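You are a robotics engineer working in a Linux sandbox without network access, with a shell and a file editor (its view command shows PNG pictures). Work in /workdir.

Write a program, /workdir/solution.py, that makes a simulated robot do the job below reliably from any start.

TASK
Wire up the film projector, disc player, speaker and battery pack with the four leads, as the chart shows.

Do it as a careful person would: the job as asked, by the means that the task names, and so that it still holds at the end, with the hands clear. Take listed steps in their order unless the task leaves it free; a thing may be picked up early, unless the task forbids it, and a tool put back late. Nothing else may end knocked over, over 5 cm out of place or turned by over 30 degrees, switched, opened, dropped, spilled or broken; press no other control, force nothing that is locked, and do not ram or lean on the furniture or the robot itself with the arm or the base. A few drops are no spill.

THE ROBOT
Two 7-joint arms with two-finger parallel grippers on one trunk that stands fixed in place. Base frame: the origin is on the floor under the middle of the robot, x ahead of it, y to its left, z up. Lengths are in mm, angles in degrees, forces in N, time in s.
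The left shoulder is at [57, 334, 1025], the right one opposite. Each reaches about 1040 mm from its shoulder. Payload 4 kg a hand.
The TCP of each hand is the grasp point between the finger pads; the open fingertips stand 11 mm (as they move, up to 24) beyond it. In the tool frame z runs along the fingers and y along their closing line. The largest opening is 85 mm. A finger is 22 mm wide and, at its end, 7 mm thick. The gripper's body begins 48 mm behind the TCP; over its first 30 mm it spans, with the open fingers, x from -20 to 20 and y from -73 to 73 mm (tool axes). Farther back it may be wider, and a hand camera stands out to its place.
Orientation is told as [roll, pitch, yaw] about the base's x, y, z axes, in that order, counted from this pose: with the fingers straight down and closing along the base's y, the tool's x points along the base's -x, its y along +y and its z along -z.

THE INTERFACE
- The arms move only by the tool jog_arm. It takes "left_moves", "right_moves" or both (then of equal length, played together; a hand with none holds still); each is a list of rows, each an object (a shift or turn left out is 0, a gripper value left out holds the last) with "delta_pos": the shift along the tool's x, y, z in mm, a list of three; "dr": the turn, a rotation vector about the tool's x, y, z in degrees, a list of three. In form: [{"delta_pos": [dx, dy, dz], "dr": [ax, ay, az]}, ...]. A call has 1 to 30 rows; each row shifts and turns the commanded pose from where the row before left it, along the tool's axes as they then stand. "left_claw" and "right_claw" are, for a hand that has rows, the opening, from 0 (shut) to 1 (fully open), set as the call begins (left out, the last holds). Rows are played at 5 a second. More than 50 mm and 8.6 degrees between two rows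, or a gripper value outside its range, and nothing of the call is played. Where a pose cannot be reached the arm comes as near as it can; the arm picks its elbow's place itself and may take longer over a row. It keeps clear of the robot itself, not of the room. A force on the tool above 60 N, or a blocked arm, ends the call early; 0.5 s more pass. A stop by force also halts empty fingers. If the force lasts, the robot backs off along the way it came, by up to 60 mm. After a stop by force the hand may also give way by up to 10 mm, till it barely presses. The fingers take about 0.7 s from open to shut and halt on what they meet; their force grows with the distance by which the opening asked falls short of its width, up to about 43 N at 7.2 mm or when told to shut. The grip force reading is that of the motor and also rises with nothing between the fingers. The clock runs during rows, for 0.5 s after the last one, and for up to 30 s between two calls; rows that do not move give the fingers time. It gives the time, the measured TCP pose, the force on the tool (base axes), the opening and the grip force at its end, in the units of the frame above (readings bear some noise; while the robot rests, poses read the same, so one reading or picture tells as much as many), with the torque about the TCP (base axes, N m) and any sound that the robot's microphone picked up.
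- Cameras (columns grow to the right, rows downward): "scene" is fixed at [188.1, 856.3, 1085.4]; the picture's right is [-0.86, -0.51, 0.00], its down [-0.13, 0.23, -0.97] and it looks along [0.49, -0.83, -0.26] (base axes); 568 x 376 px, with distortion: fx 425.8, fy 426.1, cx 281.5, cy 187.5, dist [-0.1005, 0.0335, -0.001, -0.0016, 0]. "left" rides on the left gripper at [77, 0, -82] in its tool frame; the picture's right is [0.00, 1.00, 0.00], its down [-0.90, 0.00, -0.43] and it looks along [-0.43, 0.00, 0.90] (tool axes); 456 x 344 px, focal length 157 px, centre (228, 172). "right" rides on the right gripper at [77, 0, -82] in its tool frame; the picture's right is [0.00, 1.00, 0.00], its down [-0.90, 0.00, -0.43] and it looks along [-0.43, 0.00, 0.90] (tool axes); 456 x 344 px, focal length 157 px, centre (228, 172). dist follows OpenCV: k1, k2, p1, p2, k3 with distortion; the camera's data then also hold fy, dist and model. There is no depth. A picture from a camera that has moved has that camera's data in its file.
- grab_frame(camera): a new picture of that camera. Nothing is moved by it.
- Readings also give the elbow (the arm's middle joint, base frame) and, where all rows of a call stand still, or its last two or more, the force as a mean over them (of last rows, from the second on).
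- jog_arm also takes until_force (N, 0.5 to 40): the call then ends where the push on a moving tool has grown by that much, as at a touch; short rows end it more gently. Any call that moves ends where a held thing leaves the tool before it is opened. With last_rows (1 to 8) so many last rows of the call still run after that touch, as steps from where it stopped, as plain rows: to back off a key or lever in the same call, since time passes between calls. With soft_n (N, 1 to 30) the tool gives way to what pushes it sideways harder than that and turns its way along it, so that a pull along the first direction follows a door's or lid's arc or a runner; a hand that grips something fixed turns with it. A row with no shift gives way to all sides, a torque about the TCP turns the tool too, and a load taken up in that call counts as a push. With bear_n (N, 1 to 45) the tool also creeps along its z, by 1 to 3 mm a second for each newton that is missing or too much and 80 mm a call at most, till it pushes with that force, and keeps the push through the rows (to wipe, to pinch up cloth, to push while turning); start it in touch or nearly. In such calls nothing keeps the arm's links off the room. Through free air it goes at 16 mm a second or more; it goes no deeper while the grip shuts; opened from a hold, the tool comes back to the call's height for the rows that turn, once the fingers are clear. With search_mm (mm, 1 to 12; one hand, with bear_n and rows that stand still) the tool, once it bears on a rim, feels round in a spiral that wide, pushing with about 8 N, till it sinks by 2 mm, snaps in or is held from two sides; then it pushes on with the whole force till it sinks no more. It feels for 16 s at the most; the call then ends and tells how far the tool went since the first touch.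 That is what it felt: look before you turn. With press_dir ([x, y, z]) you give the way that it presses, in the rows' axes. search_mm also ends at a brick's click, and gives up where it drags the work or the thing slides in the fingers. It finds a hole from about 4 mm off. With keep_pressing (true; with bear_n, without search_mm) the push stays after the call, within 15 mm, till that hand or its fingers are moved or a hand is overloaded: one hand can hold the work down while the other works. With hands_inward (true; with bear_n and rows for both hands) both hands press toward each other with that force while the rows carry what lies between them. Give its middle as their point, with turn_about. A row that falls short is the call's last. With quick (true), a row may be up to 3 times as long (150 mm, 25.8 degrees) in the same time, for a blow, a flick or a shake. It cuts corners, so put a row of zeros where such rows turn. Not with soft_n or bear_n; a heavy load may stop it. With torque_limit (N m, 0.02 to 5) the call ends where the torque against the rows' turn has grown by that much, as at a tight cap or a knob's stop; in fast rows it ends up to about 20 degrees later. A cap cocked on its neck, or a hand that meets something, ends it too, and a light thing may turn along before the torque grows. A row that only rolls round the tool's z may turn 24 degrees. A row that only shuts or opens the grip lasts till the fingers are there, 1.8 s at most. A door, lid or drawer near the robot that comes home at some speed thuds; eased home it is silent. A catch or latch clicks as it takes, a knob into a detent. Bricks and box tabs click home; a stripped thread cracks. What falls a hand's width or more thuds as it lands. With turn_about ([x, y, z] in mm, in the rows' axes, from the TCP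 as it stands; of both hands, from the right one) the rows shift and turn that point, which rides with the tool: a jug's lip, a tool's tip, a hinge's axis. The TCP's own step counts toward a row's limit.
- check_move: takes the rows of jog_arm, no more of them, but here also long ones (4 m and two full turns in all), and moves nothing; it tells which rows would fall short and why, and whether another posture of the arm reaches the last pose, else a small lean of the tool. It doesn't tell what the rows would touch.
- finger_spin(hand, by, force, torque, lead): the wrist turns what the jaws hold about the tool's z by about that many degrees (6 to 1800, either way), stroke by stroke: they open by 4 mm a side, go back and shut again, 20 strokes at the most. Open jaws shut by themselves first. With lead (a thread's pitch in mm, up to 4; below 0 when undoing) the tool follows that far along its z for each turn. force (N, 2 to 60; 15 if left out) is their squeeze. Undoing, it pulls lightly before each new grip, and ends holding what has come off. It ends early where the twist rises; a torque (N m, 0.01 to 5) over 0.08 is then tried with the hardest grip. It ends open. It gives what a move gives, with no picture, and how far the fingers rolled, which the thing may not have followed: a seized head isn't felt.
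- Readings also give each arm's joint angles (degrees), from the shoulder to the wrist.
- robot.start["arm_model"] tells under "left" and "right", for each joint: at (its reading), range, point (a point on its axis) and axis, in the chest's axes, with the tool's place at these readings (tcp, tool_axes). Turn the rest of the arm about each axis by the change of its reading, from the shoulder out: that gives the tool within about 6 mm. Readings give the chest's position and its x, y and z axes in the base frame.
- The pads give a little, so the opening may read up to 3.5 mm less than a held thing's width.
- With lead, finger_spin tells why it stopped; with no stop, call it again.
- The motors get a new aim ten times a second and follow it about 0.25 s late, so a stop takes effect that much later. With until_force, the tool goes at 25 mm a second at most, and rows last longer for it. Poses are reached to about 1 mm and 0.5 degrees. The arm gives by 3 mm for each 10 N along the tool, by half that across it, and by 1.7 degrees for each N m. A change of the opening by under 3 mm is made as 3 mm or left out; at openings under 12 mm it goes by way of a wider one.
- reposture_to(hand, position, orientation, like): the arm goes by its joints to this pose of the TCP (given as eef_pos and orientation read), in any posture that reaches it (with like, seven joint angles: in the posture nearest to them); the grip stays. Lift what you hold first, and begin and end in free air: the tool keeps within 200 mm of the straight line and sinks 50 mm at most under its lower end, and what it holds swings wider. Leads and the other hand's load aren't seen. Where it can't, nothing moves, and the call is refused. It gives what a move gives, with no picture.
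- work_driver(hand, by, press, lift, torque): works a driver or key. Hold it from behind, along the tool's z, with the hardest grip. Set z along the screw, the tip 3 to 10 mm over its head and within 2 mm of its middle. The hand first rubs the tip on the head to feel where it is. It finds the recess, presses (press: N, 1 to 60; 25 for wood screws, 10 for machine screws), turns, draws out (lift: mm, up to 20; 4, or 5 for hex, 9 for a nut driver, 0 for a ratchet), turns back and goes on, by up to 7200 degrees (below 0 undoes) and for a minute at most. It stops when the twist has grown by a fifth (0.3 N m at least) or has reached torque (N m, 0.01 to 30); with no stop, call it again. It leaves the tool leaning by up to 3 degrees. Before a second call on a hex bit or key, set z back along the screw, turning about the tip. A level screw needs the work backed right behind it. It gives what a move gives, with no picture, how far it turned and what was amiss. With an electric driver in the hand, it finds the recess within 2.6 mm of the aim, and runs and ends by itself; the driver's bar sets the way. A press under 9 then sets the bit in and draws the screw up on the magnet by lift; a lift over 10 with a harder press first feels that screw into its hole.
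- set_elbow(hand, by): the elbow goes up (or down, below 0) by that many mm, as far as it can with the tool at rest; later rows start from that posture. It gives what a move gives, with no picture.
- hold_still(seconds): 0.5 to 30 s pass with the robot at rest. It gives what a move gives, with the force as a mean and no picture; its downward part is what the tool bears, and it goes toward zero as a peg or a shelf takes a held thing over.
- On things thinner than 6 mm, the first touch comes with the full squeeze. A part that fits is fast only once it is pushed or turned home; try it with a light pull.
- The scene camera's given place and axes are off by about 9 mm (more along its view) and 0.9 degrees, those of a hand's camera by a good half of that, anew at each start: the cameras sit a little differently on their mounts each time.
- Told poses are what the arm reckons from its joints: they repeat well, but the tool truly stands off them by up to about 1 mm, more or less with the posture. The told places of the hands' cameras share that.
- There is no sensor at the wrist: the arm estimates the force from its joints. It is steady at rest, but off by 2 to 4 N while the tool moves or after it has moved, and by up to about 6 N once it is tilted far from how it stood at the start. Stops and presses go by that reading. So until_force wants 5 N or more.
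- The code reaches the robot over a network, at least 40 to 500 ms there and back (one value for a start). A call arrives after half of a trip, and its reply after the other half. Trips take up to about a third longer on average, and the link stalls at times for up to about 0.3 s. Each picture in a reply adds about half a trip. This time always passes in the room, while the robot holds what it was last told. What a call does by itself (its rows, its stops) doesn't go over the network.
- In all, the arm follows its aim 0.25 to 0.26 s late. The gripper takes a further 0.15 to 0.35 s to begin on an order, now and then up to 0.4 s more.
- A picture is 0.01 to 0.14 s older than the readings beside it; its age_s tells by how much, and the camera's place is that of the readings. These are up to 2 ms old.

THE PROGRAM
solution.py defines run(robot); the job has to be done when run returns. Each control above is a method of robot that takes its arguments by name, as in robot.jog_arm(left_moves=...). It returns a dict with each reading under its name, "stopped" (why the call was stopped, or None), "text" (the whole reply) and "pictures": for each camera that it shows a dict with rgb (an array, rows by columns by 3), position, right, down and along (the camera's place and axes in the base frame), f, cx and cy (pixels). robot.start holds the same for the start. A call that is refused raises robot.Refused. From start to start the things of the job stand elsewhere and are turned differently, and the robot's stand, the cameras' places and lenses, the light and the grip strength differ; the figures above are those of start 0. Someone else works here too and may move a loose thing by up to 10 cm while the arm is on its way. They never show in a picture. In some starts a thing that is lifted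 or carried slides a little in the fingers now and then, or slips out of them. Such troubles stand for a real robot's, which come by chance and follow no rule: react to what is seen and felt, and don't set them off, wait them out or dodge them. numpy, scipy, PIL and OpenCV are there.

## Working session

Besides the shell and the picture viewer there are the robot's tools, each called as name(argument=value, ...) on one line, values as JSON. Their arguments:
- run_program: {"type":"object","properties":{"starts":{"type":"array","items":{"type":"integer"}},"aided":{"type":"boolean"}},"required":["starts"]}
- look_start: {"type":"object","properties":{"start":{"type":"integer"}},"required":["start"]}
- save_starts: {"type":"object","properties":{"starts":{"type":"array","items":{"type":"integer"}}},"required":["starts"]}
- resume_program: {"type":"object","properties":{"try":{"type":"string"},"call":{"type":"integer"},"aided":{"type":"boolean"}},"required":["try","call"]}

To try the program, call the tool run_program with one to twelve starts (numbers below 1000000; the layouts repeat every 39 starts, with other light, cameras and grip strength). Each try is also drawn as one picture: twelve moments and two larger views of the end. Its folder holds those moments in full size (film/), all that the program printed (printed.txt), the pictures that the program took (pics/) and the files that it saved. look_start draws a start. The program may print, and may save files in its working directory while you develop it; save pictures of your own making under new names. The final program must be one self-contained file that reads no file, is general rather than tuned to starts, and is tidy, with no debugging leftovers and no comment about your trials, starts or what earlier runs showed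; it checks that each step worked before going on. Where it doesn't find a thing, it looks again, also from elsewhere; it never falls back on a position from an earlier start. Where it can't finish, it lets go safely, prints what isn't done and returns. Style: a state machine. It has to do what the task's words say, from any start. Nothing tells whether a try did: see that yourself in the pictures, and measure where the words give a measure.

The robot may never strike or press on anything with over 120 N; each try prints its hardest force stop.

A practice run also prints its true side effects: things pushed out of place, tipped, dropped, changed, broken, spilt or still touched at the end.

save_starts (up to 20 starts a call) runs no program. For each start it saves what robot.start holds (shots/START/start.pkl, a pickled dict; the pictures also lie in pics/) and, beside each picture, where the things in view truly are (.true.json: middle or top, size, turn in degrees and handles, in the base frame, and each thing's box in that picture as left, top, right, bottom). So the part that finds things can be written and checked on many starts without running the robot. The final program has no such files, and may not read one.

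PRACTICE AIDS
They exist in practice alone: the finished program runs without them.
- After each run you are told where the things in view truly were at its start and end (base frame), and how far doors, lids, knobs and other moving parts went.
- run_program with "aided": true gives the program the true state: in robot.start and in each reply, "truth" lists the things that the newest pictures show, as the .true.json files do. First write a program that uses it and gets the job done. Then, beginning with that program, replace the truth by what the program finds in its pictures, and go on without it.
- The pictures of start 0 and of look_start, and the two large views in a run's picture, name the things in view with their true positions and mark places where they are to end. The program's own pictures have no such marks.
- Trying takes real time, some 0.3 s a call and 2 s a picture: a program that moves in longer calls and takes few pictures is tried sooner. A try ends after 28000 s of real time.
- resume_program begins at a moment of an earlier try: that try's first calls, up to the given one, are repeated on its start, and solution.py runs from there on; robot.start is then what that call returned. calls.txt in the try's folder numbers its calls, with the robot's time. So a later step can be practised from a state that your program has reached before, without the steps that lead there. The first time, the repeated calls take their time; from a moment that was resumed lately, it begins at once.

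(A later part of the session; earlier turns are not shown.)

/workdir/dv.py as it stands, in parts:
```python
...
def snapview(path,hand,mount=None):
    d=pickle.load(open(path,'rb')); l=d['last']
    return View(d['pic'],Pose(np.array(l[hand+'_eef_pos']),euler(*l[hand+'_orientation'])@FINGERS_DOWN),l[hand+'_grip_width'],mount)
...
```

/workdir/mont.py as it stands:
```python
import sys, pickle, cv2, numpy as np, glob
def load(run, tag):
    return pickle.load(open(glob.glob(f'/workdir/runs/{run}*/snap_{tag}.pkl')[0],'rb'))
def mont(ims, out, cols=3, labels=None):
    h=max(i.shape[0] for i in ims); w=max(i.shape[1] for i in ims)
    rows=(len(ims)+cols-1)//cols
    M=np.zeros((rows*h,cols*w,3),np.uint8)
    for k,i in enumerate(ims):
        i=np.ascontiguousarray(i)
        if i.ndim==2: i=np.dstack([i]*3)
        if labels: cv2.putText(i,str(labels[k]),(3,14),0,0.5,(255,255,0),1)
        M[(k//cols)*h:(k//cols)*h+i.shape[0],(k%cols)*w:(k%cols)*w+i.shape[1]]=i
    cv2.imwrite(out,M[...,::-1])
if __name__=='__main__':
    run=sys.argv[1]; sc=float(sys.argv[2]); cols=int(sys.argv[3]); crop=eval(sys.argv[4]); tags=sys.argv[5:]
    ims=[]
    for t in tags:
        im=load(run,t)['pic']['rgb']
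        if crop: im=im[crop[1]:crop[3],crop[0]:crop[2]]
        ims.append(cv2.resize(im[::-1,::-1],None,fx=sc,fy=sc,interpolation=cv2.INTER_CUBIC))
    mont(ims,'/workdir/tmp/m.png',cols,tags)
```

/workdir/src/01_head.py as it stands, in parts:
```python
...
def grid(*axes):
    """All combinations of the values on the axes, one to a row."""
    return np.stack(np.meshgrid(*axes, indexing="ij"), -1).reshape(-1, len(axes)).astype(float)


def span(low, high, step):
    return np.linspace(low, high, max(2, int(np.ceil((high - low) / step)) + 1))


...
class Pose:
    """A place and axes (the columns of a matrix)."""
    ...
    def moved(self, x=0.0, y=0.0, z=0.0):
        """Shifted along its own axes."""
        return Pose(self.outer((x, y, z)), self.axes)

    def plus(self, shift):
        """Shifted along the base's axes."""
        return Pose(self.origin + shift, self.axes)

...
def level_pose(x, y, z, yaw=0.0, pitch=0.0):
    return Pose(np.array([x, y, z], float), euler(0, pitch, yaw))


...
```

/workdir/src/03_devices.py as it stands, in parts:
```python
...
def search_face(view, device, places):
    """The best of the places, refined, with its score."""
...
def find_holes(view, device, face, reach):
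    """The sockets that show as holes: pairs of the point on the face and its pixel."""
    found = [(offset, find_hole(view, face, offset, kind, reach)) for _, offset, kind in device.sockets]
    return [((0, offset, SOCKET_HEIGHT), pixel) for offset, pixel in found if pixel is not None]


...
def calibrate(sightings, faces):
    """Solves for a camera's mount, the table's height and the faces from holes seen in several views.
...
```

```bash
cd /workdir; cat src/02_view.py src/03_devices.py dv.py t1.py
```

```text
# ---------------------------------------------------------------------------------------------
# Pictures
# ---------------------------------------------------------------------------------------------


class View:
    """A hand camera's picture. mount holds the camera's shift and turn from its told pose."""

    def __init__(self, picture, hand, opening, mount=None):
        self.rgb = picture["rgb"].astype(np.float32)
        self.focal, self.centre = picture["f"], np.array([picture["cx"], picture["cy"]])
        u, _, vt = np.linalg.svd(np.stack([picture[key] for key in ("right", "down", "along")], 1))
        self.told = Pose(np.array(picture["position"], float), u @ vt)
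        self.hand, self.opening = hand, opening
        self.camera = self.told if mount is None else self.mounted(mount)
        self.clear = self._beside_gripper(margin=10 if mount is None else 1)

    def mounted(self, mount):
        return self.told @ Pose(mount[:3], Rotation.from_rotvec(mount[3:], degrees=True).as_matrix())

    def project(self, points, camera=None):
        seen = (camera or self.camera).inner(points)
        return self.centre + self.focal * seen[..., :2] / np.maximum(seen[..., 2:], 1e-3)

    def pixel_size(self, point):
        return self.camera.inner(point)[2] / self.focal

    def on_plane(self, pixels, plane):
        """Where the pixels' rays meet the plane x = 0 of a pose."""
        rays = np.concatenate([(pixels - self.centre) / self.focal, np.ones(pixels.shape[:-1] + (1,))], -1)
        rays = rays @ self.camera.axes.T @ plane.axes
        eye = plane.inner(self.camera.origin)
        return eye - rays * (eye[0] / rays[..., :1])

    def sample(self, image, points):
        """The image's values at a two-dimensional array of points; zero outside the picture."""
        pixels = np.clip(self.project(points), -9, 9999).astype(np.float32)
        return cv2.remap(image, pixels[..., 0], pixels[..., 1], cv2.INTER_LINEAR)

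    def _beside_gripper(self, margin):
        hidden = np.zeros(self.rgb.shape[:2], np.uint8)
        for solid in finger_solids(self.opening):
            corners = np.clip(self.project(self.hand.outer(solid)), -9999, 9999)
            cv2.fillConvexPoly(hidden, cv2.convexHull(np.round(corners).astype(np.int32)), 1)
        return 1.0 - cv2.dilate(hidden, np.ones((2 * margin + 1,) * 2, np.uint8)).astype(np.float32)


def face_points(face, lefts, heights):
    """Points on a device's face, as rows of heights and columns of distances to the left."""
    return face.outer(grid((0,), heights, lefts)[:, (0, 2, 1)].reshape(len(heights), len(lefts), 3))


# ---------------------------------------------------------------------------------------------
# Finding the devices and their sockets
# ---------------------------------------------------------------------------------------------


def face_pattern(device):
    """Points on a device's face and on the table before it, with the log of their colours."""
    end = device.width / 2 - STRIP_INSET
    along = span(-end + 3, end - 3, device.width / 11)
    beside = SOCKET_HEIGHT + np.array([-7, 7])
    body = [6, 20, 52, 62] + ([75, 87] if device.height > 90 else [])
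    parts = [(grid((0,), along, beside), device.strip_rgb),
             (grid((0,), (-end + 3, end - 3), (30, 34, 38, 42)), device.strip_rgb),
             (grid((0,), (-end - 3, end + 3), span(26, 46, 3)), device.body_rgb),
             (grid((0,), along, body), device.body_rgb),
             (grid((-12,), along, (0,)), TABLE_RGB)]
    colours = np.vstack([np.tile(np.log(np.add(rgb, 15.0)), (len(points), 1)) for points, rgb in parts])
    return np.vstack([points for points, _ in parts]), colours


def face_scores(view, device, places):
    """How well the picture correlates with the face at each place (rows of x, y, z, yaw)."""
    points, colours = face_pattern(device)
    image = np.dstack([np.log(view.rgb + 15.0), view.clear])
    scores = []
    for part in np.array_split(places, 1 + len(places) // 4000):
        yaw = np.radians(part[:, 3:])
        world = np.stack([part[:, 0:1] + np.cos(yaw) * points[:, 0] - np.sin(yaw) * points[:, 1],
                          part[:, 1:2] + np.sin(yaw) * points[:, 0] + np.cos(yaw) * points[:, 1],
                          part[:, 2:3] + points[:, 2]], -1)
        got = view.sample(image, world)
        seen = (got[..., 3:] > 0.99).astype(np.float32)
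        count = seen.sum(1, keepdims=True) + 1e-6
        found, wanted = (seen * (v - (seen * v).sum(1, keepdims=True) / count)
                         for v in (got[..., :3], colours[None].astype(np.float32)))
        power = [(v * v).sum((1, 2)) + 1e-6 for v in (found, wanted)]
        likeness = (found * wanted).sum((1, 2)) / np.sqrt(power[0] * power[1])
        contrast = np.minimum(1.0, 2.0 * np.sqrt(np.minimum(power[0] / power[1], power[1] / power[0])))
        scores.append(likeness * contrast * np.minimum(1.0, 2.2 * count.ravel() / len(points)))
    return np.concatenate(scores)


def search_face(view, device, places):
    """The best of the places, refined, with its score."""
    scores = face_scores(view, device, places)
    best = places[scores.argmax()]
    for shift, turn in ((3.0, 2.0), (1.0, 0.7)):
        steps = np.arange(-4, 5)
        places = best + grid(shift * steps, shift * steps, (0,), turn * steps)
        scores = face_scores(view, device, places)
        best = places[scores.argmax()]
    return level_pose(*best), scores.max()


def find_hole(view, face, offset, kind, reach):
    """The pixel of a socket's dark hole, looked for that far round its place, or None."""
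    step = 0.25
    size = view.pixel_size(face.outer((0, offset, SOCKET_HEIGHT)))
    if not 0 < size < 0.6 * min(kind.hole):
        return None
    half = np.array(kind.hole) / 2
    extent = np.round((half + max(1.5, 1.4 * size)) / step).astype(int)
    slack = np.round(np.array([reach, min(reach, 5.0)]) / step).astype(int)
    across, up = np.meshgrid(*(step * np.arange(-n, n + 1) for n in extent))
    inside = np.hypot(across, up) < half[0] if kind.is_round else (abs(across) < half[0]) & (abs(up) < half[1])
    template = cv2.GaussianBlur((~inside).astype(np.float32), (0, 0), 0.7 * size / step)
    lefts, ups = (step * np.arange(-n, n + 1) for n in extent + slack)
    patch = view.sample(view.rgb.mean(2), face_points(face, offset + lefts, SOCKET_HEIGHT + ups))
    likeness = cv2.matchTemplate(patch, template, cv2.TM_CCOEFF_NORMED)
    row, column = np.unravel_index(likeness.argmax(), likeness.shape)
    if likeness[row, column] < 0.8 or not (0 < row < 2 * slack[1] and 0 < column < 2 * slack[0]):
        return None
    window = patch[row:row + template.shape[0], column:column + template.shape[1]]
    if window[template < 0.4].mean() > 0.7 * window[template > 0.8].mean():
        return None
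    near = np.clip(likeness - likeness[row, column] + 0.03, 0, None)
    rows, columns = np.indices(near.shape)
    near[np.hypot(rows - row, columns - column) * step > 1.5] = 0
    shift = step * (np.array([(near * columns).sum(), (near * rows).sum()]) / near.sum() - slack)
    return view.project(face.outer((0, offset + shift[0], SOCKET_HEIGHT + shift[1])))


def find_holes(view, device, face, reach):
    """The sockets that show as holes: pairs of the point on the face and its pixel."""
    found = [(offset, find_hole(view, face, offset, kind, reach)) for _, offset, kind in device.sockets]
    return [((0, offset, SOCKET_HEIGHT), pixel) for offset, pixel in found if pixel is not None]


def find_strip_edge(view, device, face):
    """Pixels along the lower edge of the strip."""
    step = 0.25
    lefts = span(-device.width / 2 + 12, device.width / 2 - 12, 3.0)
    heights = SOCKET_HEIGHT - STRIP_HALF + step * np.arange(-20, 21)
    points = face_points(face, lefts, heights)
    contrast = np.subtract(device.strip_rgb, device.body_rgb).astype(np.float32)
    profile = view.sample(view.rgb @ (contrast / np.linalg.norm(contrast)), points)
    slope = np.gradient(cv2.GaussianBlur(profile, (1, 9), 2), axis=0)
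    peak = slope.max(0)
    usable = (view.sample(view.clear, points).min(0) > 0.99) & (peak > 0)
    usable &= abs(slope.argmax(0) - 20) < 15
    if usable.sum() < 8:
        return np.zeros((0, 2))
    usable &= peak > 0.4 * np.median(peak[usable])
    weight = np.clip(slope - 0.6 * peak, 0, None)[:, usable]
    weight[abs(np.arange(41)[:, None] - slope.argmax(0)[usable]) > 8] = 0
    edge = (weight * heights[:, None]).sum(0) / weight.sum(0)
    return view.project(face.outer(np.stack([0 * edge, lefts[usable], edge], 1)))


def refine_face(view, device, face, reach=5.0):
    """Fits the face's place to its holes and its yaw to the strip. Gives it and the holes' offsets."""
    holes = []
    for _ in range(2):
        holes, edge = find_holes(view, device, face, reach), find_strip_edge(view, device, face)
        start = np.array([*face.origin[:2], face.yaw, 0.0])

        def misfit(p):
            pose = level_pose(p[0], p[1], face.origin[2], p[2])
            off_line = view.on_plane(edge, pose)[:, 2] - (SOCKET_HEIGHT - STRIP_HALF + p[3])
            off_hole = [2.0 * (view.project(pose.outer(point)) - pixel) for point, pixel in holes]
            return np.concatenate([off_line, *off_hole, (p - start) * (0.02, 0.02, 0.1, 0.7)])

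        x, y, yaw, _ = least_squares(misfit, start, loss="cauchy", f_scale=0.6).x
        face = level_pose(x, y, face.origin[2], yaw)
    return face, [point[1] for point, pixel in holes
                  if np.linalg.norm(view.project(face.outer(point)) - pixel) < 1.2]


def calibrate(sightings, faces):
    """Solves for a camera's mount, the table's height and the faces from holes seen in several views.

    Each sighting is a view, a device, a point on its face and that point's pixel.
    """
    devices = list({device: None for _, device, _, _ in sightings})
    start = np.concatenate([np.zeros(6), [TABLE_GUESS]] + [[*faces[d].origin[:2], faces[d].yaw] for d in devices])
    doubt = np.array([30.0] * 3 + [3.0] * 3 + [100.0] + [300.0, 300.0, 20.0] * len(devices))

    def poses(p):
        return {d: level_pose(p[7 + 3 * i], p[8 + 3 * i], p[6], p[9 + 3 * i]) for i, d in enumerate(devices)}

    def misfit(p):
        placed = poses(p)
        cameras = {view: view.mounted(p[:6]) for view in {s[0] for s in sightings}}
        errors = [view.project(placed[device].outer(point), cameras[view]) - pixel
                  for view, device, point, pixel in sightings]
        return np.concatenate(errors + [(p - start) / doubt])

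    fit = least_squares(misfit, start, loss="soft_l1", f_scale=0.3)
    scatter = max(0.15, 1.5 * np.median(abs(fit.fun[:2 * len(sightings)])))
    error = scatter * np.sqrt(np.diag(np.linalg.inv(fit.jac.T @ fit.jac))[:3].sum())
    return fit.x[:6], fit.x[6], poses(fit.x), error


import glob, pickle, json, time
src=''.join(open(f).read() for f in sorted(glob.glob('/workdir/src/0[1-9]*.py')))
exec(compile(src,'src','exec'))
from mont import mont
np.set_printoptions(precision=2,suppress=True,linewidth=160)
def snapview(path,hand,mount=None):
    d=pickle.load(open(path,'rb')); l=d['last']
    return View(d['pic'],Pose(np.array(l[hand+'_eef_pos']),euler(*l[hand+'_orientation'])@FINGERS_DOWN),l[hand+'_grip_width'],mount)
S9=(1,4,7,12,16,18,19,23,28,32,35,38)
from dv import *
for s in S9:
    T=pickle.load(open(f'runs/009_start{s}/truth.pkl','rb'))
    out=[]
    t0=time.time()
    for tag,h in (('firstL','left'),('firstR','right')):
        v=snapview(f'runs/009_start{s}/snap_{tag}.pkl',h)
        y=v.camera.origin[1]
        for d in DEVICES:
            f,sc=search_face(v,d,grid(span(590,850,7),span(y-420,y+420,5),(740,),(-4,4)))
            t=T.get(d.name)
            e='?' if t is None else '%d,%d,%.0f'%(f.origin[0]-(t['centre'][0]-t['size'][1]/2),f.origin[1]-t['centre'][1],f.yaw-t['yaw']-90)
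            out.append('%s%s %.2f(%s)'%(tag[-1],d.name[0],sc,e))
    print(s,' '.join(out),'%.1f'%(time.time()-t0))
```

```bash
cd /workdir; cat base.py mont.py exp7.py; cat exp6.py | head -120; python -c "
import pickle
T=pickle.load(open('runs/009_start4/truth.pkl','rb'))
for k,v in T.items(): print(k,v)
"
```

```text
import numpy as np, pickle, time, os
from scipy.spatial.transform import Rotation as Rot
R0 = np.diag([-1.0, 1.0, -1.0])
def rpy(o): return Rot.from_euler('xyz', o, degrees=True).as_matrix() @ R0
STILL = [{'delta_pos': [0, 0, 0]}]
class Bot:
    def __init__(s, robot):
        s.r = robot; s.last = robot.start; s.n = 0
        s.cmd = {h: s.pose(h) for h in ('left', 'right')}
    def pose(s, h):
        return np.array(s.last[h + '_eef_pos'], float), rpy(s.last[h + '_orientation'])
    def rows(s, p0, R0_, p1, R1, step=40., turn=7.):
        rv = Rot.from_matrix(R0_.T @ R1).as_rotvec()
        n = max(1, int(np.ceil(max(np.linalg.norm(p1 - p0) / step, np.degrees(np.linalg.norm(rv)) / turn))))
        out = []
        for i in range(n):
            Ri = R0_ @ Rot.from_rotvec(rv * i / n).as_matrix()
            out.append({'delta_pos': (Ri.T @ (p1 - p0) / n).tolist(), 'dr': np.degrees(rv / n).tolist()})
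        return out
    def jog(s, h, rows, claw=None, **k):
        k[h + '_moves'] = rows
        if claw is not None: k[h + '_claw'] = claw
        s.last = s.r.jog_arm(**k)
        if s.last['stopped']: s.cmd[h] = s.pose(h)
        return s.last
    def go(s, h, p, R=None, claw=None, step=40., quiet=False, **k):
        p0, Rc = s.cmd[h]
        if R is None: R = Rc
        p = np.array(p, float)
        rows = s.rows(p0, Rc, p, R, step)
        s.cmd[h] = (p, R)
        for i in range(0, len(rows), 30):
            if s.jog(h, rows[i:i + 30], claw, **k)['stopped']: break
        if np.linalg.norm(s.pose(h)[0] - s.cmd[h][0]) > 6 and not k: s.cmd[h] = s.pose(h); print('RESYNC')
        if not quiet: s.show(h, 'go %s' % np.round(p, 1).tolist())
        return s.last
    def show(s, h, tag=''):
        l = s.last
        print(tag, 't', l['t'], l[h + '_eef_pos'], l[h + '_orientation'], 'F', l[h + '_contact_force'], 'w', l[h + '_grip_width'], (l['stopped'] or '')[17:90], l.get('heard', ''), l.get('the %s tool went since the first touch' % h, ''))
    def snap(s, cam, tag):
        r = s.r.grab_frame(camera=cam)
        d = {k: v for k, v in r.items() if k != 'pictures'}
        d['pic'] = dict(r['pictures'][cam]); d['last'] = {k: v for k, v in s.last.items() if k != 'pictures'}
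        pickle.dump(d, open('snap_%s.pkl' % tag, 'wb'))
        return r
def tr(r, name):
    return [(t['centre'], t['yaw'], t['tilt']) for t in r.get('truth', []) if t['name'] == name]
import sys, pickle, cv2, numpy as np, glob
def load(run, tag):
    return pickle.load(open(glob.glob(f'/workdir/runs/{run}*/snap_{tag}.pkl')[0],'rb'))
def mont(ims, out, cols=3, labels=None):
    h=max(i.shape[0] for i in ims); w=max(i.shape[1] for i in ims)
    rows=(len(ims)+cols-1)//cols
    M=np.zeros((rows*h,cols*w,3),np.uint8)
    for k,i in enumerate(ims):
        i=np.ascontiguousarray(i)
        if i.ndim==2: i=np.dstack([i]*3)
        if labels: cv2.putText(i,str(labels[k]),(3,14),0,0.5,(255,255,0),1)
        M[(k//cols)*h:(k//cols)*h+i.shape[0],(k%cols)*w:(k%cols)*w+i.shape[1]]=i
    cv2.imwrite(out,M[...,::-1])
if __name__=='__main__':
    run=sys.argv[1]; sc=float(sys.argv[2]); cols=int(sys.argv[3]); crop=eval(sys.argv[4]); tags=sys.argv[5:]
    ims=[]
    for t in tags:
        im=load(run,t)['pic']['rgb']
        if crop: im=im[crop[1]:crop[3],crop[0]:crop[2]]
        ims.append(cv2.resize(im[::-1,::-1],None,fx=sc,fy=sc,interpolation=cv2.INTER_CUBIC))
    mont(ims,'/workdir/tmp/m.png',cols,tags)
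def run(robot):
    b = Bot(robot)
    T = {}
    def snap(h, tag):
        r = b.snap(h, tag)
        for t in r['truth']:
            T[t['name'] if 'plug' not in t['name'] else (t['name'], tuple(t['centre']))] = t
    b.go('left', [500, 280, 930], rpy([0, -28, 0]), quiet=True); b.go('right', [500, -260, 930], rpy([0, -28, 0]), quiet=True)
    snap('left', 'firstL'); snap('right', 'firstR')
    dev = T.get('film projector', T.get('battery pack'))
    if 'film projector' in T: x, y = dev['centre'][0] - 91, dev['centre'][1]
    else: x, y = dev['centre'][0] - 80, dev['centre'][1] - 225
    b.go('left', [x - 130, y + 360, 880], rpy([0, -10, 0]), quiet=True); b.go('right', [x - 130, y - 110, 880], rpy([0, -10, 0]), quiet=True)
    snap('left', 'overL'); snap('right', 'overR')
    plugs = sorted([t for k, t in T.items() if isinstance(k, tuple)], key=lambda t: -t['centre'][1])
    for h, ps in (('left', [plugs[0], plugs[1], plugs[2]]), ('right', [plugs[-1], plugs[-3], plugs[-4]])):
        for i, t in enumerate(ps):
            yaw = t['yaw'] + 90; f = np.array([np.cos(np.radians(yaw)), np.sin(np.radians(yaw)), 0])
            p = np.array(t['centre']) - 10 * f; p[2] = 825
            b.go(h, p, rpy([0, -20, yaw]), quiet=True); snap(h, 'hover%s%d' % (h[0].upper(), i))
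        b.go(h, [x - 90, y + (330 if h == 'left' else -130), 850], rpy([0, -35, 0]), quiet=True); snap(h, 'near' + h[0].upper())
        b.go(h, [450, 500 if h == 'left' else -500, 950], rpy([0, 0, 0]), quiet=True)
    pickle.dump(T, open('truth.pkl', 'wb'))
def run(robot):
    b = Bot(robot); h = 'right'
    R = rpy([0, -20, 0]); base = np.array([696.3, 49.7, 797.3])
    b.go(h, base + [-3, 0, 0], R)
    c = base.copy()
    for i in range(16):
        c[0] += 2.5
        e = b.pose(h)[0] - base
        F = np.array(b.last[h + '_contact_force'])
        c[1:] += -0.7 * e[1:] + 0.15 * F[1:]
        b.jog(h, b.rows(*b.cmd[h], c, R) + STILL * 2); b.cmd[h] = (c.copy(), R)
        b.show(h, str(np.round(c - base, 1)))
        r = robot.grab_frame(camera=h); print('    ', tr(r, 'red plug')[-1], b.last[h + '_torque'])
        if b.last.get('heard') or b.last['stopped']: break
    b.snap(h, 'in')
white lead {'name': 'white lead', 'centre': [604.0, 434.0, 742.0], 'corners': [[561.0, 384.0, 742.0], [648.0, 344.0, 745.0], [696.0, 476.0, 744.0], [592.0, 493.0, 742.0]], 'top_z': 745.0}
('white plug', (715.0, 469.0, 744.0)) {'name': 'white plug', 'centre': [715.0, 469.0, 744.0], 'size': [13.0, 9.0, 44.0], 'yaw': -110.0, 'tilt': 90, 'foot_top_z': [740.0, 749.0]}
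('white plug', (668.0, 337.0, 745.0)) {'name': 'white plug', 'centre': [668.0, 337.0, 745.0], 'size': [17.0, 10.0, 47.0], 'yaw': -110.0, 'tilt': 90, 'foot_top_z': [740.0, 750.0]}
blue lead {'name': 'blue lead', 'centre': [505.0, 70.0, 741.0], 'corners': [[484.0, 198.0, 742.0], [503.0, -56.0, 743.0], [597.0, -59.0, 746.0], [580.0, 210.0, 746.0]], 'top_z': 746.0}
('blue plug', (601.0, 212.0, 746.0)) {'name': 'blue plug', 'centre': [601.0, 212.0, 746.0], 'size': [21.0, 12.0, 47.0], 'yaw': -86.0, 'tilt': 90, 'foot_top_z': [740.0, 752.0]}
('blue plug', (619.0, -58.0, 746.0)) {'name': 'blue plug', 'centre': [619.0, -58.0, 746.0], 'size': [21.0, 12.0, 47.0], 'yaw': -86.0, 'tilt': 90, 'foot_top_z': [740.0, 752.0]}
red lead {'name': 'red lead', 'centre': [581.0, -163.0, 744.0], 'corners': [[539.0, -138.0, 744.0], [553.0, -198.0, 745.0], [653.0, -196.0, 746.0], [637.0, -108.0, 746.0]], 'top_z': 746.0}
('red plug', (659.0, -104.0, 746.0)) {'name': 'red plug', 'centre': [659.0, -104.0, 746.0], 'size': [12.0, 12.0, 48.0], 'yaw': -81.0, 'tilt': 90, 'foot_top_z': [740.0, 752.0]}
('red plug', (674.0, -193.0, 746.0)) {'name': 'red plug', 'centre': [674.0, -193.0, 746.0], 'size': [12.0, 12.0, 48.0], 'yaw': -81.0, 'tilt': 90, 'foot_top_z': [740.0, 752.0]}
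green lead {'name': 'green lead', 'centre': [577.0, -190.0, 742.0], 'corners': [[540.0, -229.0, 742.0], [639.0, -243.0, 745.0], [647.0, -144.0, 745.0], [544.0, -152.0, 742.0]], 'top_z': 745.0}
('green plug', (671.0, -145.0, 745.0)) {'name': 'green plug', 'centre': [671.0, -145.0, 745.0], 'size': [11.0, 11.0, 52.0], 'yaw': -92.0, 'tilt': 90, 'foot_top_z': [740.0, 751.0]}
('green plug', (663.0, -244.0, 745.0)) {'name': 'green plug', 'centre': [663.0, -244.0, 745.0], 'size': [11.0, 11.0, 52.0], 'yaw': -93.0, 'tilt': 90, 'foot_top_z': [740.0, 751.0]}
speaker {'name': 'speaker', 'centre': [810.0, -315.0, 825.0], 'size': [120.0, 160.0, 170.0], 'yaw': -90.0, 'tilt': 0, 'foot_top_z': [740.0, 910.0]}
disc player {'name': 'disc player', 'centre': [810.0, 320.0, 774.0], 'size': [190.0, 160.0, 68.0], 'yaw': -90.0, 'tilt': 0, 'foot_top_z': [740.0, 808.0]}
battery pack {'name': 'battery pack', 'centre': [807.0, 129.0, 788.0], 'size': [130.0, 160.0, 95.0], 'yaw': -88.0, 'tilt': 0, 'foot_top_z': [740.0, 835.0]}
film projector {'name': 'film projector', 'centre': [821.0, -95.0, 788.0], 'size': [260.0, 182.0, 95.0], 'yaw': -90.0, 'tilt': 0, 'foot_top_z': [740.0, 835.0]}
wiring chart {'name': 'wiring chart', 'centre': [1022.0, -17.0, 908.0], 'size': [420.0, 145.0, 336.0], 'yaw': -86.0, 'tilt': 0, 'foot_top_z': [740.0, 1076.0]}
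```

View /workdir/start0/pics/000_scene.png

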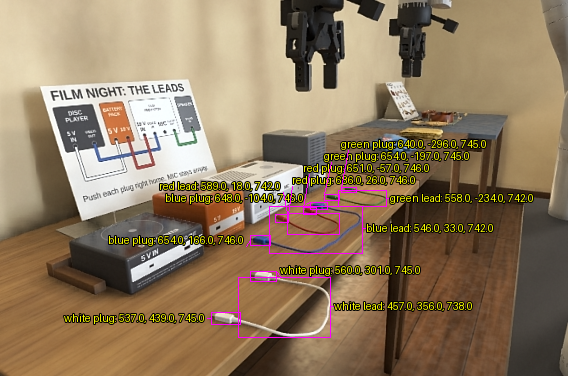

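```bash
cd /workdir; cat exp3.py exp4.py | head -80; ls runs/005*/ | head -60; python - <<'E'
from dv import *
ims=[];lab=[]
for s in (4,19,23,32):
    for tag in ('overL','overR'):
        d=pickle.load(open(f'runs/009_start{s}/snap_{tag}.pkl','rb'))
        ims.append(cv2.resize(d['pic']['rgb'][::-1,::-1],None,fx=1.6,fy=1.6,interpolation=cv2.INTER_CUBIC));lab.append(f'{s}{tag}')
mont(ims[:4],'tmp/m.png',2,lab)
E
```

```text
def run(robot):
    b = Bot(robot)
    b.go('right', [420, -480, 1000], rpy([0, 0, 0]))
    h = 'left'
    k = 0
    for y0 in (370, 180, -45):
        for yaw, th, dist, z in [(0, 35, 90, 860), (-25, 30, 75, 830), (25, 30, 75, 830), (0, 5, 50, 800), (0, 45, 60, 850), (0, 20, 45, 795)]:
            a = np.radians(yaw)
            b.go(h, [(715 if y0 > 300 else 730) - dist * np.cos(a), y0 - dist * np.sin(a), z], rpy([0, -th, yaw]), quiet=True)
            r = b.snap(h, 'L%d' % k); k += 1
    print([x for x in r if x != 'truth'])
    b.go(h, [650, 100, 800], rpy([0, -20, 0]))
    for ax in (1, 2, 0):
        for d in (0.5, 0.5, 0.5, 0.5, -0.5, -0.5, -0.5, -0.5):
            p = b.cmd[h][0].copy(); p[ax] += d
            b.go(h, p)
    b.go(h, [420, 480, 1000], rpy([0, 0, 0]))
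    h = 'right'; k = 0
    for y0 in (-45, -265):
        for yaw, th, dist, z in [(0, 35, 90, 860), (-25, 30, 75, 830), (25, 30, 75, 830), (0, 10, 60, 800), (0, 45, 60, 850), (0, 20, 45, 795)]:
            a = np.radians(yaw)
            b.go(h, [730 - dist * np.cos(a), y0 - dist * np.sin(a), z], rpy([0, -th, yaw]), quiet=True)
            r = b.snap(h, 'R%d' % k); k += 1
    b.go(h, [600, -100, 900], rpy([0, -20, 0]))
    for c in (1, .75, .5, .25, .12, 0):
        b.jog(h, STILL * 3, claw=c); b.snap(h, 'c%d' % (c * 100)); print(b.last[h + '_grip_width'])
def settle(b, h, p, R):
    b.go(h, p, R, quiet=True)
def run(robot):
    b = Bot(robot)
    b.go('left', [420, 480, 1000], rpy([0, 0, 0]))
    h = 'right'; th = 20
    for name, c, yaw, w, hh, sock, L in [('red plug', [651, -57, 746], -23, 12, 12, [730.4, 49.7, 776.9], 48), ('blue plug', [648, -104, 746], -1, 21, 12, [730.4, -13.5, 776.8], 47), ('green plug', [654, -197, 745.5], -8, 11, 11, [730.3, -140.5, 776.8], 52)]:
        c = np.array(c, float); c[2] = 740.8 + hh / 2
        f = np.array([np.cos(np.radians(yaw)), np.sin(np.radians(yaw)), 0])
        R = rpy([0, -th, yaw])
        g = c - (L / 2 - 22 + 8.2) * f; g[2] = 740.8 + 26.3 + 0.7
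        b.go(h, g + [0, 0, 60], R, claw=(w + 14) / 85); b.snap(h, name[0] + 'pre')
        b.go(h, g, R, step=20); b.snap(h, name[0] + 'down')
        b.jog(h, STILL * 3, claw=0.0); b.show(h, 'closed')
        r = b.snap(h, name[0] + 'grip'); print(tr(r, name))
        pg, Rg = b.pose(h)
        axis = Rg.T @ (c - pg); axis[1] = 0
        tip = axis + Rg.T @ f * L / 2; tip[1] = 0
        b.go(h, pg + [0, 0, 40], R)
        R = rpy([0, -th, 0]); sock = np.array(sock)
        base = sock - R @ tip
        b.go(h, base + [-15, 0, 0], R)
        r = b.snap(h, name[0] + 'front'); print(tr(r, name))
        for dy, dz in [(3, 0), (2, 0), (1.3, 0), (0.7, 0), (-0.7, 0), (-1.3, 0), (-2, 0), (0, 2), (0, 1.3), (0, .7), (0, -.7), (0, -1.3), (0, -2), (0, 0)]:
            b.go(h, base + [-12, dy, dz], R, quiet=True)
            b.go(h, base + [-3, dy, dz], R, quiet=True); p0, R0_ = b.pose(h)
            r = b.go(h, base + [5, dy, dz], R, step=2, until_force=8, quiet=True); p1, R1 = b.pose(h)
            print(name, dy, dz, 'before', np.round(p0 + R0_ @ tip - sock, 1), 'after', np.round(p1 + R1 @ tip - sock, 1), r[h + '_contact_force'], bool(r['stopped']), r.get('heard'))
            b.go(h, p1 + [-12, 0, 0], R, quiet=True)
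        b.go(h, base + [-3, 0, 0], R, quiet=True)
        for x in range(0, 20, 1):
            r = b.go(h, base + [x, 0, 0], R, quiet=True); p1, R1 = b.pose(h)
            print(x, np.round(p1 + R1 @ tip - sock, 1), r[h + '_contact_force'], r[h + '_orientation'], r.get('heard'), r['stopped'])
            if r[h + '_contact_force'][0] < -35 or r['stopped']: break
        r = b.snap(h, name[0] + 'in'); print(tr(r, name))
        b.go(h, b.pose(h)[0], R)
        b.jog(h, STILL * 3, claw=(w + 14) / 85)
        b.go(h, b.pose(h)[0] + [-20, 0, 60], R)
        r = b.snap(h, name[0] + 'after'); print(tr(r, name))
    b.go(h, [600, -100, 900], rpy([0, 0, 0]), claw=1)
    r = b.snap(h, 'over')
calls.txt
film
film.png
pics
printed.txt
snap_L0.pkl
snap_L1.pkl
snap_L10.pkl
snap_L11.pkl
snap_L12.pkl
snap_L13.pkl
snap_L14.pkl
snap_L15.pkl
snap_L16.pkl
snap_L17.pkl
snap_L2.pkl
snap_L3.pkl
snap_L4.pkl
snap_L5.pkl
snap_L6.pkl
snap_L7.pkl
snap_L8.pkl
snap_L9.pkl
snap_R0.pkl
snap_R1.pkl
snap_R10.pkl
snap_R11.pkl
snap_R2.pkl
snap_R3.pkl
snap_R4.pkl
snap_R5.pkl
snap_R6.pkl
snap_R7.pkl
snap_R8.pkl
snap_R9.pkl
snap_c0.pkl
snap_c100.pkl
snap_c12.pkl
snap_c25.pkl
snap_c50.pkl
snap_c75.pkl
solution.py
```

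View /workdir/tmp/m.png

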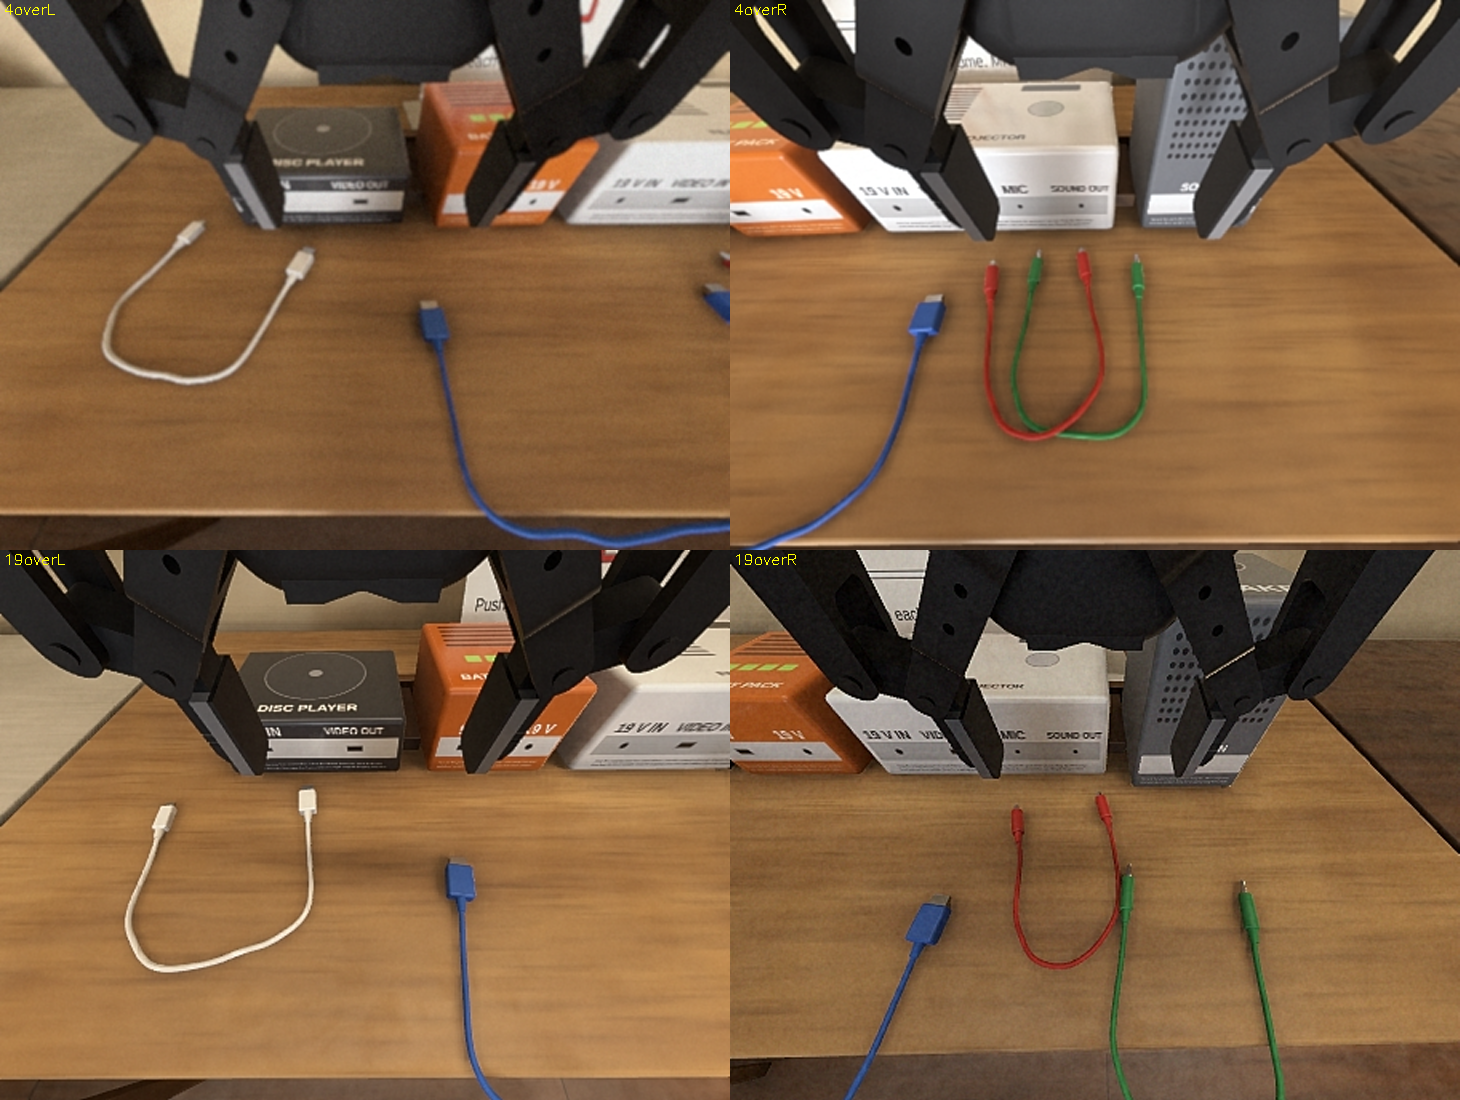

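```bash
cd /workdir; cat > t2.py <<'E'
from dv import *
run=glob.glob('runs/005*')[0]
truth={t['name']:t for t in pickle.load(open(run+'/snap_L6.pkl','rb'))['truth']}
truth.update({t['name']:t for t in pickle.load(open(run+'/snap_R6.pkl','rb'))['truth']})
truth.update({t['name']:t for t in pickle.load(open(run+'/snap_L0.pkl','rb'))['truth']})
def tface(d,T):
    t=T[d.name]; yaw=t['yaw']+90
    return level_pose(*t['centre'][:2],740,yaw).moved(-t['size'][1]/2)
rng=np.random.default_rng(0)
for hand,tags in (('left',range(0,6)),('left',range(6,12)),('left',range(12,18)),('right',range(0,6)),('right',range(6,12))):
    faces={d:tface(d,truth).plus([*rng.uniform(-10,10,2),0]) for d in DEVICES}
    mount=None; S=[]; t0=time.time()
    for k in tags:
        v=snapview(f'{run}/snap_{hand[0].upper()}{k}.pkl',hand,mount)
        got=[]
        for d in DEVICES:
            f=faces[d]
            if abs(v.hand.origin[1]-f.origin[1])>d.width/2+130: continue
            known=any(s[1] is d for s in S)
            if len(S)<8 or not known:
                f,sc=search_face(v,d,np.array([*f.origin,f.yaw])+grid(span(-15,15,5),span(-15,15,4),(0,),(0,)))
                if sc<0.6: got.append((d.name[0],'sc%.2f'%sc)); continue
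                if not known: faces[d]=f
            h=find_holes(v,d,f,7)
            got.append((d.name[0],[p[1] for p,_ in h]))
            S+=[(v,d,p,px) for p,px in h]
        mount,z,ff,err=calibrate(S,faces)
        faces={d:ff.get(d,Pose(np.array([*f.origin[:2],z]),f.axes)) for d,f in faces.items()}
        print(hand,k,got,mount,'%.2f err %.2f'%(z,err))
    print('   ',[(d.name[0],ff[d].origin-tface(d,truth).origin,round(ff[d].yaw-tface(d,truth).yaw,1)) for d in ff],time.time()-t0)
E
python t2.py
```

```text
left 0 [('b', [33, -33]), ('d', [45, -45])] [ 0.06 -0.05 -0.01 -0.01 -0.23 -0.49] 740.39 err 7.64
left 1 [('d', [45, -45])] [ 1.37  0.36  0.28 -0.19 -0.23 -0.48] 741.27 err 4.83
left 2 [('b', [33]), ('d', [45, -45])] [ 2.69  0.29  0.5  -0.47 -0.36 -0.4 ] 741.95 err 3.48
left 3 [('b', [33]), ('d', [45, -45])] [ 2.03 -0.89  1.77 -0.4  -0.15 -0.53] 740.16 err 0.90
left 4 [('b', [33, -33]), ('d', [45, -45])] [ 1.86 -0.97  1.49 -0.48 -0.13 -0.54] 740.51 err 0.77
left 5 [('b', [33, -33]), ('d', [45, -45])] [ 1.82 -1.32  1.49 -0.59 -0.13 -0.56] 740.60 err 0.67
    [('b', array([ 0.15, -0.78,  0.6 ]), np.float64(0.2)), ('d', array([ 0.17, -1.57,  0.6 ]), np.float64(0.4))] 0.4445223808288574
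left 6 [('b', [33, -33]), ('f', [95, 32, -32]), ('d', [45, -45])] [ 0.07 -0.02  0.05 -0.01 -0.33 -0.5 ] 740.48 err 7.61
left 7 [('b', [33, -33]), ('d', [-45])] [ 1.85  0.84  1.07 -0.43 -0.27 -0.51] 742.15 err 4.75
left 8 [('b', [33, -33]), ('f', [95, 32]), ('d', [45, -45])] [ 0.99 -3.69  1.85 -0.49 -0.02 -0.56] 737.35 err 2.61
left 9 [('b', [33, -33]), ('f', [95, 32]), ('d', [-45])] [ 1.52 -0.89  1.45 -0.54 -0.07 -0.58] 740.71 err 0.54
left 10 [('b', [33, -33]), ('f', [95, 32, -32]), ('d', [45, -45])] [ 1.77 -1.37  1.78 -0.56 -0.1  -0.57] 740.29 err 0.44
left 11 [('b', [33, -33]), ('f', [95, 32]), ('d', [-45])] [ 1.77 -1.45  1.77 -0.59 -0.11 -0.57] 740.29 err 0.42
    [('b', array([ 0.24, -1.24,  0.29]), np.float64(-0.0)), ('f', array([ 0.41, -0.76,  0.29]), np.float64(0.2)), ('d', array([ 0.19, -1.39,  0.29]), np.float64(0.6))] 0.6259739398956299
left 12 [('f', [95, 32, -32, -95])] [ 0.03 -0.04  0.06  0.   -0.24 -0.39] 740.72 err 7.66
left 13 [('b', [-33]), ('f', [95, 32, -32, -95])] [ 3.42  0.44  0.06 -0.59 -0.27 -0.6 ] 742.95 err 4.73
left 14 [('f', [32, -32, -95]), ('s', [])] [ 2.8   2.44 -1.17 -0.56 -0.29 -0.59] 745.16 err 3.16
left 15 [('f', [32, -32])] [ 0.85 -0.98  1.32 -0.47  0.2  -0.74] 740.60 err 1.17
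left 16 [('f', [95, 32, -32, -95])] [ 2.08 -1.43  1.83 -0.38 -0.13 -0.45] 739.60 err 0.87
left 17 [('f', [95, 32, -32, -95])] [ 2.17 -1.18  1.8  -0.38 -0.16 -0.45] 739.92 err 0.70
    [('f', array([ 0.06, -1.11, -0.08]), np.float64(-0.1)), ('b', array([ 7.18, -0.79, -0.08]), np.float64(-10.1))] 0.48743176460266113
right 0 [('f', [95])] [-0.03  0.06  0.01 -0.   -0.    0.  ] 739.46 err 7.74
right 1 [('b', [-33]), ('f', [])] [ 0.    0.05  0.   -0.   -0.    0.  ] 739.61 err 7.70
right 2 [('f', [])] [ 0.01  0.02 -0.   -0.    0.    0.  ] 739.80 err 7.70
right 3 [('f', [])] [ 0.    0.01 -0.   -0.    0.    0.  ] 739.90 err 7.70
right 4 [('f', [])] [ 0.  0. -0. -0.  0.  0.] 739.95 err 7.70
right 5 [('f', 'sc0.51')] [ 0.  0. -0. -0.  0.  0.] 739.97 err 7.70
    [('f', array([ 1.54, -3.2 , -0.03]), np.float64(8.0)), ('b', array([ -5.77, -10.25,  -0.03]), np.float64(-10.8))] 0.411454439163208
right 6 [('f', []), ('s', [0])] [-0.01  0.11  0.   -0.   -0.    0.  ] 738.96 err 7.74
right 7 [('f', []), ('s', [0])] [ 1.09  0.47 -0.72  0.    0.04  0.  ] 733.63 err 6.50
right 8 [('f', 'sc0.53'), ('s', [0])] [-3.9  -0.48 -7.08  0.2   0.    0.17] 732.23 err 5.28
right 9 [('f', [-95]), ('s', [0])] [-4.09  1.15 -9.63  0.04  0.07  0.24] 735.05 err 4.35
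right 10 [('f', []), ('s', [0])] [-4.41  1.15 -9.5   0.08  0.15  0.14] 734.82 err 4.18
right 11 [('f', []), ('s', [0])] [-4.78  0.61 -9.58  0.18  0.25  0.13] 733.81 err 4.05
    [('s', array([ 0.02, -0.19, -6.19]), np.float64(-0.1)), ('f', array([ 6.16,  4.49, -6.19]), np.float64(-3.4))] 0.7296760082244873
```

```bash
cd /workdir; python mont.py 005 1.5 3 "(50,40,406,300)" R0 R1 R3 R4 R5 R9
```

```text
(no output)
```

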